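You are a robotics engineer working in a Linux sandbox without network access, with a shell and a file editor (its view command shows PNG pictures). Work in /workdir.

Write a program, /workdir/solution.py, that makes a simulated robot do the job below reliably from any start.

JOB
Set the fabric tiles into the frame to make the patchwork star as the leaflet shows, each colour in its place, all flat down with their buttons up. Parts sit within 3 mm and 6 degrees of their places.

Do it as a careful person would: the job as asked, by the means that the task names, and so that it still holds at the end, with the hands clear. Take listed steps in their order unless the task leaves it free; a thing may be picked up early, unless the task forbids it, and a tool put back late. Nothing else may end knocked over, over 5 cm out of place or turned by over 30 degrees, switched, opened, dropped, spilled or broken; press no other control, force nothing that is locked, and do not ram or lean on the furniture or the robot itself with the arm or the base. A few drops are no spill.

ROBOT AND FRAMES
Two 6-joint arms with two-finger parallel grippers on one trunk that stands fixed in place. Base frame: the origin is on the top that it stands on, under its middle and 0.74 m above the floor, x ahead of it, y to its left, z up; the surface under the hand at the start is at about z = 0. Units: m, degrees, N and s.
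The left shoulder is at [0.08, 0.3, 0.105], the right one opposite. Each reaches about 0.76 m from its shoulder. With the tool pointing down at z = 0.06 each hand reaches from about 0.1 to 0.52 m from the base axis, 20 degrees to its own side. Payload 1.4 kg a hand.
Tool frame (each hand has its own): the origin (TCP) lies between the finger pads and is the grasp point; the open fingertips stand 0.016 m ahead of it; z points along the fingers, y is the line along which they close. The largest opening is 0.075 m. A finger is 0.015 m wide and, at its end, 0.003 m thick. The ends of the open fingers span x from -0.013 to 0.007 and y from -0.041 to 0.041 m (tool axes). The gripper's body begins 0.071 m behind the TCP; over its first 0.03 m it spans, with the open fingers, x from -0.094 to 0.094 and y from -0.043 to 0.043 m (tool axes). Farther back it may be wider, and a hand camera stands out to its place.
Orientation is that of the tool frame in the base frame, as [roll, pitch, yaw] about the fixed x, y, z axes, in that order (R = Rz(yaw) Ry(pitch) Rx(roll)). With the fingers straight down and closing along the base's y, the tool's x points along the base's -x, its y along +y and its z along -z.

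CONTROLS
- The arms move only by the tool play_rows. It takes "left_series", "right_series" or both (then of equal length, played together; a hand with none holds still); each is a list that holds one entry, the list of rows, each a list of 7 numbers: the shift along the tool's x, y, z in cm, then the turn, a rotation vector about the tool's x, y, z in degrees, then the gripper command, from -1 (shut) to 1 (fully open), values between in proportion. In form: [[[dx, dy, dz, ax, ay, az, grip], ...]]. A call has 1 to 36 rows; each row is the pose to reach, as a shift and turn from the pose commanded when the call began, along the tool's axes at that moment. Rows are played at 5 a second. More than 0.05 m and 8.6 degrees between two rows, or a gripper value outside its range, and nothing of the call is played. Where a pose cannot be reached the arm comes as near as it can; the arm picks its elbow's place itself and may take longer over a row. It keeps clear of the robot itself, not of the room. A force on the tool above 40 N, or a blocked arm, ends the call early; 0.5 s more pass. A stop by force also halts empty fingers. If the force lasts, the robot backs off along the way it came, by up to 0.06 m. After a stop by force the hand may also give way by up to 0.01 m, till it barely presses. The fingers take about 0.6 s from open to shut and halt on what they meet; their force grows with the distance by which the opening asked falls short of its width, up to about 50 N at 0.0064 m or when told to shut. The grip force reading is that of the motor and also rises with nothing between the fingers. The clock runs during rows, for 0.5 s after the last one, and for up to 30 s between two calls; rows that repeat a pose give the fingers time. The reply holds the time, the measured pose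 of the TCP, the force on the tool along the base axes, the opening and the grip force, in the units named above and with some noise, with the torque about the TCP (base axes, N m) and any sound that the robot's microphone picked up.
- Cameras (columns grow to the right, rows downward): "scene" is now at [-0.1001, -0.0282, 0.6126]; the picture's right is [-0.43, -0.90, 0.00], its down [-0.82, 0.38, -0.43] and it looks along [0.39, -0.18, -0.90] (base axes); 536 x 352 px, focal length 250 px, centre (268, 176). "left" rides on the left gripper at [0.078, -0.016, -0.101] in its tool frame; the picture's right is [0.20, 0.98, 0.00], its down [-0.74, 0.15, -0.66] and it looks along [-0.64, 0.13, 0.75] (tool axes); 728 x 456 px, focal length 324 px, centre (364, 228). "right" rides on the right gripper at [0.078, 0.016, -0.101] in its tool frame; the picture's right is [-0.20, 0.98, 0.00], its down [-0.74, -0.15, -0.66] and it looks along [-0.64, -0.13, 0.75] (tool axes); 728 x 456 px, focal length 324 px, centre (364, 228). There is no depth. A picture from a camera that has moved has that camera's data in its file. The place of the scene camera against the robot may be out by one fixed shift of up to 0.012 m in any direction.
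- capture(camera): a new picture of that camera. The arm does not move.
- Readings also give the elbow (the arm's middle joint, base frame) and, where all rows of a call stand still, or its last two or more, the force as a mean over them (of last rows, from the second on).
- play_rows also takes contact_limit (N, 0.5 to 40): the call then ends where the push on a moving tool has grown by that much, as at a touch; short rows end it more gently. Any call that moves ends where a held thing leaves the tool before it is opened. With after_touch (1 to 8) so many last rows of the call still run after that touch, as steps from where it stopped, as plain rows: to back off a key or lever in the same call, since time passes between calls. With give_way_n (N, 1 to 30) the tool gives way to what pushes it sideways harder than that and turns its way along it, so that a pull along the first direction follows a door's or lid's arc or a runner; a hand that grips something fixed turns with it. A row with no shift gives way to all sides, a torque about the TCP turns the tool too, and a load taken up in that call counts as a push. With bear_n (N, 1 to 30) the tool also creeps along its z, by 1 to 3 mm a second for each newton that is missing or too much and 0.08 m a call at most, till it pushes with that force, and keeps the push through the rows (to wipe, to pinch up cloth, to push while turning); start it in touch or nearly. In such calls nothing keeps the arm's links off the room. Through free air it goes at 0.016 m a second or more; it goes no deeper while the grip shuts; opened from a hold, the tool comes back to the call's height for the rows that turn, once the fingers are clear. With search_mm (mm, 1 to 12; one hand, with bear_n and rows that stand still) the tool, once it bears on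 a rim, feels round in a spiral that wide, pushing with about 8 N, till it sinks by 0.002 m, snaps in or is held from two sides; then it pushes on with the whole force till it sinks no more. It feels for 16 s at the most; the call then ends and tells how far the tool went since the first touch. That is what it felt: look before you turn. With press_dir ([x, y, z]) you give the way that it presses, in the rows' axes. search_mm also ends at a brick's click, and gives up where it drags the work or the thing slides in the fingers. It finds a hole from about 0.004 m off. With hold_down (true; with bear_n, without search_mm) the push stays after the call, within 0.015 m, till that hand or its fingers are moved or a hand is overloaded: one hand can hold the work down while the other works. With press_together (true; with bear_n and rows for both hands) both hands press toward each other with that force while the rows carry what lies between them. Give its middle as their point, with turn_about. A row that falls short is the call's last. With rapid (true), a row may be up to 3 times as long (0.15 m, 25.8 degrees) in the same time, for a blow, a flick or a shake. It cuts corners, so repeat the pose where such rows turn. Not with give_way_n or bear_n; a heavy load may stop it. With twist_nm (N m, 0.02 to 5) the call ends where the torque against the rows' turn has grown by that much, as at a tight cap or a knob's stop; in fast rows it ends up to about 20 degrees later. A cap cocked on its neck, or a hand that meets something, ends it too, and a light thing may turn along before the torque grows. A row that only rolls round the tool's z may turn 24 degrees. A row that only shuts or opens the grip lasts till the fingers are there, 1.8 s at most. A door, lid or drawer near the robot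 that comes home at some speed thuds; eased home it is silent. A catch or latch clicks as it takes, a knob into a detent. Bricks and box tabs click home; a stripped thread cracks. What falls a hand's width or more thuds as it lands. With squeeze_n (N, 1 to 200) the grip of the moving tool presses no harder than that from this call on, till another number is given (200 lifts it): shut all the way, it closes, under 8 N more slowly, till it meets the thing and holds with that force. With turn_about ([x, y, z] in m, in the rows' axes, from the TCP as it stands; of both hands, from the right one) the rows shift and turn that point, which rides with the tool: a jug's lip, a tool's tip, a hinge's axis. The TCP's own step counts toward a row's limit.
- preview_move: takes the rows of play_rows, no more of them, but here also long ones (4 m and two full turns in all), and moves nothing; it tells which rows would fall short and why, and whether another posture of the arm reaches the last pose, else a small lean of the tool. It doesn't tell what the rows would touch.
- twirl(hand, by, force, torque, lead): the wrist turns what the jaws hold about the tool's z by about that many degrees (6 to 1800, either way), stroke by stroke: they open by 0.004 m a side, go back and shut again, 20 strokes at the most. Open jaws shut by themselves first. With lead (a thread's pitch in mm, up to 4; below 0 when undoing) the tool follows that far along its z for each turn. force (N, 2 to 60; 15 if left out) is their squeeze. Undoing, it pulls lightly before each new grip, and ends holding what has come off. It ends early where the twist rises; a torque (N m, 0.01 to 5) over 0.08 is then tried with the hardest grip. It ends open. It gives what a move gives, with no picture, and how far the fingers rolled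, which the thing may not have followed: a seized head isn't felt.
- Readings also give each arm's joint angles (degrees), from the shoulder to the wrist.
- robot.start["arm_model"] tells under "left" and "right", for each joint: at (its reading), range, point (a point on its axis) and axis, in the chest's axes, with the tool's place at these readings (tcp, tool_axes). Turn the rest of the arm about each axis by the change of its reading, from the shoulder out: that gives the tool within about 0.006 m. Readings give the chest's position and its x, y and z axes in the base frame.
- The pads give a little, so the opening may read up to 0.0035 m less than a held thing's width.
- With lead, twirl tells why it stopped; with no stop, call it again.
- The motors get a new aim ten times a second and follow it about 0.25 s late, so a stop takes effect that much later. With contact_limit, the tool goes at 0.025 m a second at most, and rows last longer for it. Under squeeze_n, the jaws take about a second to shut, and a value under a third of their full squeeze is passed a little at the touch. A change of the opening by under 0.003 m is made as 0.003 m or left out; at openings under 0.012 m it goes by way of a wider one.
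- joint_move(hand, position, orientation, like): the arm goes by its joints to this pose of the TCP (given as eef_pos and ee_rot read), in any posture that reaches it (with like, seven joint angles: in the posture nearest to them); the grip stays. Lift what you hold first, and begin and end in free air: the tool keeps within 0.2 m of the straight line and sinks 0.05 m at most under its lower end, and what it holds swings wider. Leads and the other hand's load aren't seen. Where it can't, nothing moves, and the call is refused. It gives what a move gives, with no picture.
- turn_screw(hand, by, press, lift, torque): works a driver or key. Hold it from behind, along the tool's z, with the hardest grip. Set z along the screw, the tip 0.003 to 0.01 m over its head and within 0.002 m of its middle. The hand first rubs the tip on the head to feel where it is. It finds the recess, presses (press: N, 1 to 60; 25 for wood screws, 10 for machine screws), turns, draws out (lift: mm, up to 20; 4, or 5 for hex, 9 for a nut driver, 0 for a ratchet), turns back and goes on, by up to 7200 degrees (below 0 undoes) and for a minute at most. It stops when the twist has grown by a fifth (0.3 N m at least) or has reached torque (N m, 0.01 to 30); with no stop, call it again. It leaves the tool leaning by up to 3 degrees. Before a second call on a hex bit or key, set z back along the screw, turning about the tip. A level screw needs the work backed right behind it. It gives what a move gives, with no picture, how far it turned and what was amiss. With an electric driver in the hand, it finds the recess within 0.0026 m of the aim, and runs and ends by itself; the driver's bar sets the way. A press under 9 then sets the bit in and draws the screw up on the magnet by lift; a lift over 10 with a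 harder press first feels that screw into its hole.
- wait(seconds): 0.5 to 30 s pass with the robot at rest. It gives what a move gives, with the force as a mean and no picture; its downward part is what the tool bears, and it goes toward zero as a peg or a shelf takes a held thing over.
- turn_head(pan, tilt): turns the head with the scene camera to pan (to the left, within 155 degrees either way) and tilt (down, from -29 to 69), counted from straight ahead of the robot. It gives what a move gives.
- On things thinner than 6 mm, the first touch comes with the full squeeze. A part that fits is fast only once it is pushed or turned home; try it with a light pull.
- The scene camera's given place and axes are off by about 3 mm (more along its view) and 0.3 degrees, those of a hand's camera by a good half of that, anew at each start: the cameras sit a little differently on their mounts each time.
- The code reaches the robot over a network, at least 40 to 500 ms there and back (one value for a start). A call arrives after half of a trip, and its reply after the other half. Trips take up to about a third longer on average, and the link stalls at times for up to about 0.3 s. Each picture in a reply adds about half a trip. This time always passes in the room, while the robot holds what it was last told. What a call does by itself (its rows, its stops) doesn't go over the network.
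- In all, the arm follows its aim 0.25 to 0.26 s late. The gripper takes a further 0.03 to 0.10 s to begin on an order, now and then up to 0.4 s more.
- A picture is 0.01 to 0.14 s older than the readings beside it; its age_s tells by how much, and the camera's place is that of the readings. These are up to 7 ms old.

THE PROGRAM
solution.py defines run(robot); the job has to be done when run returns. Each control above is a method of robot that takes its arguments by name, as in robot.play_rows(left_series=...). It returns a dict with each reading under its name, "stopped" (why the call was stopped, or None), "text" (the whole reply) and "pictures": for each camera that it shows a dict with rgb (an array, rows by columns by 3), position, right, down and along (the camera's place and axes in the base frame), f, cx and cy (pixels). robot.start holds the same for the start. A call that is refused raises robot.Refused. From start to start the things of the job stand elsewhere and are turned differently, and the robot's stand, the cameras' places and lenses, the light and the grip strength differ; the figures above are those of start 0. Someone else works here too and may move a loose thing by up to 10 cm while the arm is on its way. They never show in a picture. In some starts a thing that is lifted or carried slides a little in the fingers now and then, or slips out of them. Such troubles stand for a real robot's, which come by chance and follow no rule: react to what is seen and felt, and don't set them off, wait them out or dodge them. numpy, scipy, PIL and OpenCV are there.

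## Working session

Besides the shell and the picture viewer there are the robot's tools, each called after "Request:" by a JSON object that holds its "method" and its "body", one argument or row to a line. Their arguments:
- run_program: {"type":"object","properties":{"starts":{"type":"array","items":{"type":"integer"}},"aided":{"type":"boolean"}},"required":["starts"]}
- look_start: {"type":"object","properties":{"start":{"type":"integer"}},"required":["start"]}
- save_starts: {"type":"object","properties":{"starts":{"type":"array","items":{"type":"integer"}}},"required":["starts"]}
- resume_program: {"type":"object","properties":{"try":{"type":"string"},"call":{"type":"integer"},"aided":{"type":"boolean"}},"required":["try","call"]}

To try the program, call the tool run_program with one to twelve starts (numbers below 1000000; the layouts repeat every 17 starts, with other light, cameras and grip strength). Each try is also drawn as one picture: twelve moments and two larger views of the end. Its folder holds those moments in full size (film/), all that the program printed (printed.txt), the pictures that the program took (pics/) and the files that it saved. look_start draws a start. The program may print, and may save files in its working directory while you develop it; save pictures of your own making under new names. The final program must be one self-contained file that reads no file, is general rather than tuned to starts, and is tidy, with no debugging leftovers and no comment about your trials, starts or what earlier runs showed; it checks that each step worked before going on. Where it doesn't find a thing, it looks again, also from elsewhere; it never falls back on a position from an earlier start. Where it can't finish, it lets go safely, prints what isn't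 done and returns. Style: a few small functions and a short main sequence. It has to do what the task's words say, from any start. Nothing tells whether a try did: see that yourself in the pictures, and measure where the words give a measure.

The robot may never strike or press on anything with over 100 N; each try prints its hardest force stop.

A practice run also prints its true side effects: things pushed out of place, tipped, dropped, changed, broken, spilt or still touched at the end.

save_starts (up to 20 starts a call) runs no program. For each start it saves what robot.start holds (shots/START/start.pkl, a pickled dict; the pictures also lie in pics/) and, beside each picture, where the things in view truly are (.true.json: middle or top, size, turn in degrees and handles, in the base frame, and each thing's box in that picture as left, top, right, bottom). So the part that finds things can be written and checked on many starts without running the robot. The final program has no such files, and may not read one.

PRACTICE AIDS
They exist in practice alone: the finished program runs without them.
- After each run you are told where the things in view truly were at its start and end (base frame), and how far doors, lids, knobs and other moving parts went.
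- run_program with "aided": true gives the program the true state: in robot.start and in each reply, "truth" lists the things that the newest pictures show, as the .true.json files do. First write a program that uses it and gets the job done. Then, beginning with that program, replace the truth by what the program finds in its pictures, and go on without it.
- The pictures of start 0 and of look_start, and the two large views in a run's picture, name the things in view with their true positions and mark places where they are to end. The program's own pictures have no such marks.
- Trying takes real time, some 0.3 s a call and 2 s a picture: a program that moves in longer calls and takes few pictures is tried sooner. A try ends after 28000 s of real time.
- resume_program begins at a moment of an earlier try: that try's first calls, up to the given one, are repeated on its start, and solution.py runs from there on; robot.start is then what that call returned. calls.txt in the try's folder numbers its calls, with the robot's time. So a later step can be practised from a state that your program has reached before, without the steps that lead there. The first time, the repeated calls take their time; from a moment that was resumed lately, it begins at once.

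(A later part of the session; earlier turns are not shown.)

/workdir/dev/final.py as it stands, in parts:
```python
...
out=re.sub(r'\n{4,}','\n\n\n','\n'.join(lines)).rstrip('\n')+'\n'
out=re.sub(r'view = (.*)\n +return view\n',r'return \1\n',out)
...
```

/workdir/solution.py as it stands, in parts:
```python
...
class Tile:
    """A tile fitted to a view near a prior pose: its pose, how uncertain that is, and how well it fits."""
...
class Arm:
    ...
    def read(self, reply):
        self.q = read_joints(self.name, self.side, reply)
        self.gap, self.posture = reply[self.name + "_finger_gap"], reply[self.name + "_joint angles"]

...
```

```bash
cd /workdir && sed -n 1010,1510p solution.py
```

```text
        self.arms = [Arm(robot, name, self.calibration) for name in ("left", "right")]
        self.frame_known, self.filled, self.leads = False, set(), {colour: [] for colour in PLACES}

    def places(self, colour, filled=False):
        """The colour's open (or filled) places by their numbers, as poses of a tile."""
        return {k: self.calibration.frame() @ place for k, place in enumerate(PLACES[colour])
                if ((colour, k) in self.filled) == filled}

    def clear_for(self, arm):
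        for other in self.arms:
            if other is not arm:
                other.park()

    def overview(self):
        self.clear_for(None)
        picture = self.robot.capture(camera="scene")["pictures"]["scene"]
        solids = [solid for arm in self.arms for solid in arm.solids()]
        return View(picture, camera_pose(picture), self.balance).without(solids, 1)

    def see_frame(self, arm, view):
        """Learns from the frame in a hand's view, and gives its pose as it stands in that view."""
        seen = self.calibration.update(arm, view, self.filled)
        if seen is None:
            self.frame_known = False
            raise Trouble("the frame isn't where it was")
        return view.camera @ seen


def gauge_fingers(bench, arm):
    """Once per arm: rests the fingertips in an empty square cell, to learn how far from the camera a held tile hangs."""
    cells = [PLACES[colour][k] for colour in ("red", "blue") for k in bench.places(colour)]
    if arm.side in bench.calibration.gauged or not cells:
        return
    stands = shifted(np.array(cells)[:, None] @ GRASPS, -THICKNESS * UP).reshape(-1, 4, 4)
    poses = bench.calibration.frame() @ stands
    costs = arm.effort(poses) + 20 * norm(stands[:, :2, 3], axis=1)
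    above = shifted(stands[arm.choose(poses, costs, lambda T: -UP)], HOVER * UP)

    def wanted():
        bench.see_frame(arm, arm.look())
        return bench.calibration.frame() @ above

    arm.touch(arm.align(bench.calibration.frame() @ above, -UP, wanted, 0.0025), -UP, HOVER + 0.002)
    arm.grip(OPEN)
    view = arm.look()
    bench.calibration.touched(arm, inv(view.camera) @ bench.see_frame(arm, view), FINGERTIP)


def study_frame(bench, arm, count):
    """Measures the frame, and the arm's errors, with the hand's camera from so many sides."""
    bench.clear_for(arm)
    for turn, lean in ((0, 0), (-80, 0), (0, 20), (80, 0), (30, -15))[:count]:
        view = look_at(arm, bench.calibration.frame()[:3, 3], turn, lean, height=0.1, slant=36)
        bench.see_frame(arm, view)


def measure_frame(bench, x, y, yaw):
    """Measures the frame near this place with both arms. The nearer one looks first and last: it mustn't move meanwhile."""
    bench.robot.turn_head(pan=float(np.arctan2(y, 0.4) / DEG), tilt=58)
    bench.calibration.guess_frame(x, y, yaw)
    near, far = sorted(bench.arms, key=lambda arm: -arm.side * y)
    study_frame(bench, near, 5)
    with suppress(Trouble):
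        study_frame(bench, far, 5)
        gauge_fingers(bench, far)
    study_frame(bench, near, 1)
    bench.frame_known = True
    with suppress(Trouble):
        gauge_fingers(bench, near)
    bench.calibration.confirm()


def find_frame(bench):
    """Looks for the frame from the head, unless its place is known."""
    if bench.frame_known:
        return
    for pan in (0, -25, 25):
        bench.robot.turn_head(pan=pan, tilt=58)
        for spot in islice(frame_spots(bench.overview()), 2):
            with suppress(Trouble):
                return measure_frame(bench, *spot)
    raise Trouble("the frame wasn't found")


# ---------------------------------------------------------------- planning

PINCH = np.array([-0.002, 0.0, 0.011])
FINGERTIP = np.array([[0.005, 0, 0.018], [-0.003, 0, 0.018], [-0.014, 0, 0.003], [0.003, 0, -0.006]])
HOVER = 0.017
STANDOFF = 0.0035


def grasp(turn, lean):
    """The tool's pose, in a tile's axes, when it holds the button with its fingertips on the fabric."""
    R = rot("z", turn) @ rot("y", -lean) @ FINGERS_DOWN
    height = THICKNESS - (R[..., 2, :] @ (FINGERTIP - PINCH).T).min(-1)
    return pose(R, height[..., None] * UP - R @ PINCH)


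GRASPS = grasp(*np.mgrid[0:360:15, -85:111:5].reshape(2, -1) * DEG)


def viewpoints(arm, point, turn, lean, height, slant):
    """Tool poses that see a point so many degrees off the tool's axis, ahead of the fingers,
    and how far each is from having it in the middle with the wanted turn and lean."""
    way = point - arm_foot(arm.side)
    wish = grasp(np.arctan2(way[1], way[0]) + turn * DEG, lean * DEG)
    turns, leans, aside = np.mgrid[0:360:15, -20:41:10, -0.9:1:0.3].reshape(3, -1)
    R = grasp(turns * DEG, leans * DEG)[:, :3, :3]
    eyes, sights = R @ arm.mount[:3, 3], R @ [-np.tan(slant * DEG), 0, 1] + aside[:, None] * R[:, :, 1]
    distances = (height + eyes[:, 2] - point[2]) / np.maximum(-sights[:, 2], 0.1)
    poses = pose(R, point - distances[:, None] * sights - eyes)
    costs = norm(R - wish[:3, :3], axis=(1, 2)) ** 2 + 3 * aside ** 2 + 0.02 * arm.joints_for(poses)[:, 5] ** 2
    return poses, np.where(in_range(arm.joints_for(poses)) & (arm.room(poses) > 0.02), costs, np.inf)


def look_at(arm, point, turn=0, lean=0, height=0.08, slant=18):
    poses, costs = viewpoints(arm, point, turn, lean, height, slant)
    arm.opening = OPEN
    arm.travel(poses[arm.choose(poses, costs)])
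    return arm.look()


def seats(bench, colour):
    """Each open place of the colour in each turn that fits: the places' numbers, and the tile's poses in the frame."""
    options = [(k, PLACES[colour][k] @ turn) for k in bench.places(colour) for turn in SHAPES[colour].turns]
    return [k for k, _ in options], np.array([seat for _, seat in options])


def seating_efforts(bench, arm, colour, holds):
    """The effort of each seat with each way to hold the tile. A hand that leans much can't see the cell."""
    tools = bench.calibration.frame() @ seats(bench, colour)[1][:, None] @ holds
    return np.where((tilt(tools) > 157 * DEG) & (tools[..., 2, 0] < 0.2), arm.effort(tools), np.inf)


def grasp_efforts(bench, arm, colour, T):
    """For each grasp, the effort of picking a tile up and seating it, or of setting it down on the way.
    Fingers that close across a narrow tile may catch its edge, and neither may come down on the table."""
    shape, tips = SHAPES[colour], np.concatenate(gripper_solids(T @ GRASPS, OPEN)[:2], -2)
    across = 1.5 * (GRASPS[:, :3, 1] @ shape.planes[0, :3]) ** 4 * (shape.planes[0, 3] < OPEN / 2)
    across[tips[..., 2].min(1) < apply(T, shape.hull)[:, 2].min() - 0.002] = np.inf
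    seating = seating_efforts(bench, arm, colour, GRASPS).min(0)
    return arm.effort(T @ GRASPS) + across + np.minimum(seating, 6 + 10 * (np.pi - tilt(GRASPS)) ** 2)


# ---------------------------------------------------------------- finding tiles

# Where a hand looks round its foot: azimuth, reach, and the hand's turn.
SWEEP = [(0, 0.42, 0), (35, 0.44, 0), (70, 0.36, 0), (90, 0.2, 80), (35, 0.16, 80), (-20, 0.16, 80), (-75, 0.18, 80),
         (-40, 0.4, 0)]


def on_table(bench, spot):
    """Whether a tile can lie there: not in the leaflet with its pictures of tiles, the other furniture or the robot."""
    middle = bench.calibration.table_middle
    return (spot[0] > -0.02 and spot[1] < middle + 0.6 and furniture_gap(spot, middle) > 0.02
            and norm(spot) > 0.055 and (abs(abs(spot) - arm_foot(1)) > [0.04, 0.105, 1]).any())


def loose_spots(bench, view, colour):
    """Where loose tiles of the colour seem to lie on the table, the likeliest first."""
    seated = [apply(place, SHAPES[colour].middle) for place in bench.places(colour, filled=True).values()]
    return [spot for _, spot in sorted(tile_spots(view, colour), key=lambda found: -found[0])
            if on_table(bench, spot) and all(norm((spot - other)[:2]) > 0.025 for other in seated)]


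def survey(bench):
    """Yields views of the whole table: first the head's, then the hands'."""
    yield bench.overview()
    middle = bench.calibration.table_middle
    for arm in sorted(bench.arms, key=lambda arm: -arm.side * middle):
        for azimuth, reach, turn in SWEEP:
            point = arm_foot(arm.side) + reach * rot("z", arm.side * azimuth * DEG)[:, 0]
            point[1] = np.clip(point[1], middle - 0.52, middle + 0.52)
            with suppress(Trouble):
                bench.clear_for(arm)
                yield look_at(arm, point, arm.side * turn, lean=10, height=0.14)


def sightings(bench, colour):
    """Yields places to look for a tile of the colour, and notes those of the other colours for later."""
    for view in chain(survey(bench), survey(bench)):
        for other, leads in bench.leads.items():
            leads += [spot for spot in loose_spots(bench, view, other) if all(norm(spot - lead) > 0.03 for lead in leads)
                      and norm((spot - view.camera[:3, 3])[:2]) < 1.5 * view.camera[2, 3]]
        while bench.leads[colour]:
            yield bench.leads[colour].pop(0)


def measure(bench, arm, colour, spot, view):
    """The tile at a spot, from one view if that is plain, else from three; None if there is none."""
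    in_frame = abs(apply(inv(bench.calibration.frame()), spot)[:2]).max() < FRAME_HALF
    views, ground = [view], 0.013 if in_frame else 0.005
    tiles = [find_tile(views, colour, spot, ground, FLAT)]
    if in_frame or tiles[0].share < 0.78 or tiles[0].support < 12 or not tiles[0].level:
        views += [look_at(arm, spot, turn, lean=10) for turn in (-60, 60)]
        tiles = [find_tile(views, colour, spot, ground, rests) for rests in (FLAT, SLOPING)]
        if max(tile.share for tile in tiles) < 0.75:
            tiles.append(find_tile(views, colour, spot, ground, SHAPES[colour].tipped))
    tile = tiles[np.argmax([tile.support * 0.9 ** k for k, tile in enumerate(tiles)])]
    return tile if tile.share > 0.53 and tile.support > 4 and on_table(bench, apply(tile.pose, tile.shape.middle)) else None


def examine(bench, arm, colour, spot):
    """The loose tile of the colour at or near a spot, as the arm's camera sees it; None if there is none."""
    for _ in range(2):
        view = look_at(arm, spot)
        nearest = min(loose_spots(bench, view, colour), key=lambda other: norm(other - spot), default=None)
        if nearest is None or norm(nearest - spot) > 0.15:
            return None
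        spot, moved = nearest, norm(nearest - spot)
        if moved < 0.025:
            break
    bench.leads[colour] = [lead for lead in bench.leads[colour] if norm(lead - spot) > 0.03]
    tile = measure(bench, arm, colour, spot, view)
    seated = bench.places(colour, filled=True).values()
    return tile if tile and all(norm((tile.pose - place)[:2, 3]) > 0.008 for place in seated) else None


# ---------------------------------------------------------------- picking tiles up
# How far a tile may be shifted and turned in the fingers, along and about the tool's axes.

FRESH_GRIP = np.r_[0.003, 0.0015, 0.0002, np.array([0.3, 0.4, 4]) * DEG]
CARRIED_GRIP = np.r_[0.0006, 0.0005, 0.0004, np.array([0.3, 0.7, 2]) * DEG]
SLIPPED_GRIP = np.r_[0.0012, 0.0005, 0.004, np.array([0.5, 6, 8]) * DEG]


def see_load(arm, view, looseness):
    """The held tile as a view shows it."""
    colour, held = arm.load
    turned = np.kron(np.eye(2), held[:3, :3].T)
    turned[:3, 3:] = held[:3, :3].T @ np.cross(held[:3, 3] - PINCH, np.eye(3))
    tile = Tile(view, colour, arm.tool @ held, turned @ np.diag(looseness) ** 2 @ turned.T)
    return tile


def let_go(arm, opening):
    """Opens the fingers and draws them back, also if that is stopped at first."""
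    arm.load = None
    for _ in range(3):
        with suppress(Trouble):
            arm.grip(opening)
            return arm.follow(straight(arm.tool, arm.tool @ pose(p=-0.02 * UP), 0.007))


def approach(tile, T):
    """The way along which the fingers come to a grasp: down their own plane, or past the face of a tipped tile."""
    return T[:3, 2] if tile.tipped else unit(T[:3, 1] * T[2, 1] - UP)


def line_up(arm, tile, hold, way, distance):
    """Lines the hand up with a grasp, so far short of it. Gives the tool's pose and the tile as last seen."""
    def wanted():
        nonlocal tile
        view = arm.look()
        tile = tile.refit(view)
        if not tile.seen:
            raise Trouble("the tile isn't where it was")
        return shifted(tile.resting @ hold, -distance * way)

    arm.opening = OPEN
    return arm.align(shifted(tile.resting @ hold, -(distance + 0.006) * way), way, wanted, 0.002), tile


def pinch_on_fabric(arm, tile, hold):
    """Sets the fingertips down on the fabric and shuts them. Gives the tile as it was felt:
    one that is met at another height than it seemed to have lies elsewhere on the line of sight."""
    way = approach(tile, tile.resting @ hold)
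    for _ in range(2):
        start, tile = line_up(arm, tile, hold, way, HOVER)
        sight = (tile.pose - arm.calibration.camera(arm))[:3, 3]
        early = HOVER - arm.touch(start, way, HOVER)
        tile.pose = shifted(tile.pose, -early * sight / (sight @ way))
        tile.spread = spread_of(0.001, 0.0003, 1, 2)
        if abs(early) < 0.0048:
            break
    arm.grip(0)
    return tile


def pinch_in_air(arm, tile, hold):
    """Moves the fingers to the button, and shuts them without touching anything else."""
    start, tile = line_up(arm, tile, hold, approach(tile, tile.resting @ hold), 2 * HOVER if tile.tipped else HOVER)
    arm.creep(start, tile.resting @ hold)
    arm.grip(0)
    return tile


def pick_up(bench, arm, tile):
    """Takes a tile by its button. The fingers keep off the fabric if it is tipped over, or if they caught its edge."""
    efforts = grasp_efforts(bench, arm, tile.colour, tile.resting)
    hold = GRASPS[arm.choose(tile.resting @ GRASPS, efforts, partial(approach, tile))]
    if not tile.tipped:
        tile = pinch_on_fabric(arm, tile, hold)
        if arm.gap > 0.017:
            let_go(arm, 0.036)
    if arm.opening > 0:
        hold = shifted(hold, STANDOFF * UP)
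        tile = pinch_in_air(arm, tile, hold)
    if not 0.009 < arm.gap < 0.017:
        raise Trouble("the fingers missed the button")
    ahead = (inv(arm.tool) @ tile.resting - inv(hold))[0, 3]
    arm.load = tile.colour, shifted(inv(hold), [0.5 * ahead, 0, 0])
    view = arm.look()
    held = see_load(arm, view, FRESH_GRIP * [1, 1, 15 if tile.tipped else 1, 1, 1 if tile.level else 5, 1])
    arm.load = tile.colour, inv(arm.tool) @ held.pose
    if not tile.tipped and not -0.009 < apply(arm.load[1], BUTTON.corners.mean(0))[0] < 0.0035:
        arm.load = None
        raise Trouble("the fingers hold only the button's rim")


# ---------------------------------------------------------------- putting tiles down

def seat_tile(bench, arm, seat):
    """Lines the held tile up over its cell, lowers it till it is felt to rest on the frame's floor, and lets go.
    Keeps hold of it and gives False if something else is felt in the cell."""
    colour, held = arm.load

    def wanted():
        nonlocal held
        view, tool = arm.look(), arm.tool
        tile, slipped = see_load(arm, view, CARRIED_GRIP), see_load(arm, view, SLIPPED_GRIP)
        if slipped.share > tile.share + 0.2 or (inv(tool) @ tile.pose - arm.load[1])[0, 3] > 0.0014:
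            tile, arm.load = slipped, (colour, inv(tool) @ slipped.pose)
        if not tile.seen:
            raise Trouble("the tile isn't in the hand as it was")
        held = inv(tool) @ tile.pose
        frame = bench.see_frame(arm, view.without([apply(tile.pose, tile.shape.hull)], 4))
        return arm.tool @ inv(tool) @ shifted(frame @ seat, HOVER * UP) @ inv(held)

    for off_the_rim in (0.0005, 0.002):
        seat = shifted(seat, -off_the_rim * unit(seat[:3, 3] * [1, 1, 0]))
        above = shifted(bench.calibration.frame() @ seat, (HOVER + 0.007) * UP) @ inv(held)
        above = arm.align(above, -UP, wanted, 0.0012)
        short = HOVER - arm.touch(above, -UP, HOVER)
        if short > 0.0105:
            return False
        if short > 0.002:
            arm.wiggle()
        if (above - arm.tool)[2, 3] > HOVER - 0.0035:
            break
    let_go(arm, OPEN)
    return True


def resting_poses(bench, arm):
    """Tool poses that would lay the held tile on a free spot, and the cost of each."""
    colour, held = arm.load
    shape, view = SHAPES[colour], bench.overview()
    inland = (GRID[..., 0] > 0.08) & (GRID[..., 0] < 0.53) & (abs(GRID[..., 1] - bench.calibration.table_middle) < 0.52)
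    rooms = [cv2.distanceTransform(np.uint8(inland & (cv2.medianBlur(from_above(view, name), 3) > 0.4)), cv2.DIST_L2, 5)
             for name in ("wood", "board")]
    spots = (GRID * [1, 1, 0] + (rooms[1] > 0)[..., None] * 0.008 * UP)[::4, ::4].reshape(-1, 3)
    spare = np.maximum(*rooms)[::4, ::4].ravel() * GRID_STEP - shape.radius
    goals = np.array([place[:3, 3] for place in bench.places(colour).values()])
    taker = min((arm_foot(side) for side in (1, -1)), key=lambda foot: norm(goals - foot, axis=1).min())
    costs = np.exp((0.025 - spare) / 0.008) + sum(((norm(spots - foot, axis=1) - 0.32) / 0.12) ** 4
                                                  for foot in (taker, arm_foot(arm.side)))
    best, tools = np.argsort(costs)[:60], pose(GRASPS[tilt(GRASPS) > 130 * DEG][:, :3, :3])
    tools = tools[np.argsort(tilt(tools @ held))[:240]]
    tools = shifted(tools, -(tools @ held)[:, :3, 3] * [1, 1, 0] - apply(tools @ held, shape.hull)[..., 2:].min(1) * UP)
    poses = shifted(tools, spots[best, None])
    return poses.reshape(-1, 4, 4), (costs[best, None] + arm.effort(poses) + 30 * tilt(tools @ held) ** 2).ravel()


def set_down(bench, arm):
    """Lays the held tile on a free spot from where an arm can take it to its place. Gives that spot."""
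    poses, costs = resting_poses(bench, arm)
    above = shifted(poses[arm.choose(poses, costs, lambda T: -UP)], HOVER * UP)
    arm.touch(arm.align(above, -UP, lambda: above, 0.004), -UP, HOVER - 0.005)
    spot = apply(arm.tool @ arm.load[1], SHAPES[arm.load[0]].middle)
    let_go(arm, 0.032)
    return spot


# ---------------------------------------------------------------- checking

def look_round(bench, arm, spot, turns, **aim):
    """Views of a spot from several sides, each with the frame's pose in it."""
    views = (look_at(arm, spot, turn, **aim) for turn in turns)
    return [(view, bench.see_frame(arm, view)) for view in views]


def lies_flat(sights, colour, k):
    """Whether the tile is down in its place, which only views from two sides can tell; None unless two show it."""
    T, spread, shown = PLACES[colour][k], spread_of(0.003, 0.003, 5, 5), 0
    for view, frame in sights:
        tile = Tile(view, colour, frame @ T, spread)
        T, spread = inv(frame) @ tile.pose, tile.spread + spread_of(0.0003, 0.0003, 0.3, 0.3)
        shown += tile.seen and tile.share > 0.45
    return tile.lies_at(frame @ PLACES[colour][k]) if shown > 1 else None


def check_place(bench, arm, colour, k):
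    """Looks whether the tile lies flat in its place. If not, opens the place again and gives where to look."""
    spot, roll = apply(bench.places(colour, filled=True)[k], SHAPES[colour].middle), arm.q[5] / DEG
    sights = look_round(bench, arm, spot, (roll, roll - np.copysign(130, roll)), lean=10)
    good = lies_flat(sights, colour, k)
    if good is None:
        view, place = sights[-1][0], sights[-1][1] @ PLACES[colour][k]
        floor = sample(view.colours["floor"], view.project(apply(place, SHAPES[colour].top * [0.7, 0.7, 0.5]))[None])
        tile = measure(bench, arm, colour, spot, view)
        good = tile.lies_at(place) if tile else floor.mean() < 0.16
    if good:
        return None
    bench.filled.remove((colour, k))
    return spot


def inspect(bench):
    """Looks the whole frame over, and takes a closer look at every tile that doesn't plainly lie in its place."""
    middle = bench.calibration.frame()[:3, 3]
    arm = min(bench.arms, key=lambda arm: norm(middle - arm_foot(arm.side)))
    bench.clear_for(arm)
    sights = look_round(bench, arm, middle, (-100, 0, 100), lean=5, height=0.13, slant=27)
    for colour, k in sorted(bench.filled):
        if not lies_flat(sights, colour, k):
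            spot = check_place(bench, arm, colour, k)
            bench.leads[colour] += [] if spot is None else [spot]


# ---------------------------------------------------------------- the job

def advance(bench, arm, colour, spot):
    """Moves the tile at a spot one stage toward its place. Gives where it lies then, or None when that is all."""
    tile = examine(bench, arm, colour, spot)
    if tile is None:
        return None
    k = next((k for k, place in bench.places(colour).items() if tile.level and tile.lies_at(place)), None)
    if k is None:
        pick_up(bench, arm, tile)
        efforts = seating_efforts(bench, arm, colour, inv(arm.load[1]))
        if efforts.min() > 7:
            return set_down(bench, arm)
        k, seat = (options[efforts.argmin()] for options in seats(bench, colour))
        if not seat_tile(bench, arm, seat):
            bench.leads[colour].append(set_down(bench, arm))
            return apply(bench.places(colour)[k], SHAPES[colour].middle)
    bench.filled.add((colour, k))
    return check_place(bench, arm, colour, k)


def recover(bench, arm, spot):
    """Gets the arm back to rest with empty fingers. Gives where the tile it worked on should be."""
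    for _ in range(3 if arm.load else 0):
        with suppress(Trouble):
            spot = arm.tool[:3, 3] * [1, 1, 0] + THICKNESS * UP
            arm.grip(0)
            if arm.gap > 0.009:
                spot = set_down(bench, arm)
            break
    if not arm.parked:
        let_go(arm, 0.036)
    arm.load = None
    arm.park()
    return spot


def bring_home(bench, colour, spot):
    """Works at the tile near a spot till it is in a place, isn't found, or has failed too often."""
    count = len(bench.filled)
    for _ in range(7):
        lying = pose(p=spot * [1, 1, 0.3])
        arm = min(bench.arms, key=lambda arm: min(grasp_efforts(bench, arm, colour, lying).min(), 99)
                  + norm(spot - arm_foot(arm.side)) + 0.3 * sum(norm(T[:3, 3] - spot) < 0.15 for T in arm.tried))
        try:
            find_frame(bench)
            bench.clear_for(arm)
            spot = advance(bench, arm, colour, spot)
        except Trouble as trouble:
            spot = recover(bench, arm, spot)
        if spot is None or not bench.places(colour):
            break
    if len(bench.filled) > count:
        for arm in bench.arms:
            arm.tried.clear()


def set_colour(bench, colour):
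    spots = sightings(bench, colour)
    while bench.places(colour) and (spot := next(spots, None)) is not None:
        bring_home(bench, colour, spot)


def missing_tiles(bench):
    return ", ".join(f"{len(bench.places(colour))} {colour}" for colour in PLACES if bench.places(colour))


def run(robot):
    bench = Bench(robot)
    for _ in range(3):
        with suppress(Trouble):
            find_frame(bench)
            for colour in PLACES:
                set_colour(bench, colour)
            inspect(bench)
            if not missing_tiles(bench):
                break
    bench.clear_for(None)
    print(f"Tiles not in place: {missing_tiles(bench)}." if missing_tiles(bench) else "The star is complete.")
```

```bash
cd /workdir && cat dev/final.py && grep -n "as trouble" -A3 src/*.py && grep -n "def see_load" -A10 src/e_job.py
```

```text
import glob,re,ast
src=''.join(open(f).read() for f in sorted(glob.glob('/workdir/src/*.py')))
lines=[l for l in src.split('\n') if not re.match(r'\s*(debug\(|keep\(|for view in views: keep\(|global _)',l)]
out=re.sub(r'\n{4,}','\n\n\n','\n'.join(lines)).rstrip('\n')+'\n'
out=re.sub(r'view = (.*)\n +return view\n',r'return \1\n',out)
out=re.sub(r'view = (.*)\n +yield view\n',r'yield \1\n',out)
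ast.parse(out)
for w in ('debug','keep(','_ST[','true_miss','true_seat','mm(','truth'):
    assert w not in out,w
open('/workdir/solution.py','w').write(out)
print(len(out.split('\n')),'lines, longest',max(map(len,out.split('\n'))))
src/e_job.py:507:        except Trouble as trouble:
src/e_job.py-508-            debug("TROUBLE", trouble)
src/e_job.py-509-            spot = recover(bench, arm, spot)
src/e_job.py-510-        if spot is None or not bench.places(colour):
246:def see_load(arm, view, looseness):
247-    """The held tile as a view shows it."""
248-    colour, held = arm.load
249-    turned = np.kron(np.eye(2), held[:3, :3].T)
250-    turned[:3, 3:] = held[:3, :3].T @ np.cross(held[:3, 3] - PINCH, np.eye(3))
251-    tile = Tile(view, colour, arm.tool @ held, turned @ np.diag(looseness) ** 2 @ turned.T)
252-    debug("load %.2f %.2f %d" % (tile.share, tile.cover, tile.support), mm(inv(arm.tool) @ tile.pose @ inv(held) @ pose(p=PINCH))[:3] - PINCH * 1000, mm(inv(arm.tool) @ tile.pose @ inv(held))[3:], arm.gap)
253-    return tile
254-
255-
256-def let_go(arm, opening):
```

```bash
cd /workdir && python3 - <<'E'
s=open('dev/final.py').read()
s=s.replace("ast.parse(out)","out=re.sub(r'tile = (.*)\\n +return tile\\n',lambda m: 'return '+m.group(1)+'\\n' if m.group(1).startswith('Tile(') else m.group(0),out)\nout=out.replace('except Trouble as trouble:','except Trouble:')\nast.parse(out)",1)
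open('dev/final.py','w').write(s)
E
python3 dev/final.py && grep -n "trouble\b" solution.py; grep -n "def see_load" -A7 solution.py; python3 -m pyflakes solution.py 2>&1 | head; cp solution.py final_026.py; cp -r src src_026
```

```text
1509 lines, longest 127
1237:def see_load(arm, view, looseness):
1238-    """The held tile as a view shows it."""
1239-    colour, held = arm.load
1240-    turned = np.kron(np.eye(2), held[:3, :3].T)
1241-    turned[:3, 3:] = held[:3, :3].T @ np.cross(held[:3, 3] - PINCH, np.eye(3))
1242-    return Tile(view, colour, arm.tool @ held, turned @ np.diag(looseness) ** 2 @ turned.T)
1243-
1244-
python3.13: No module named pyflakes
```

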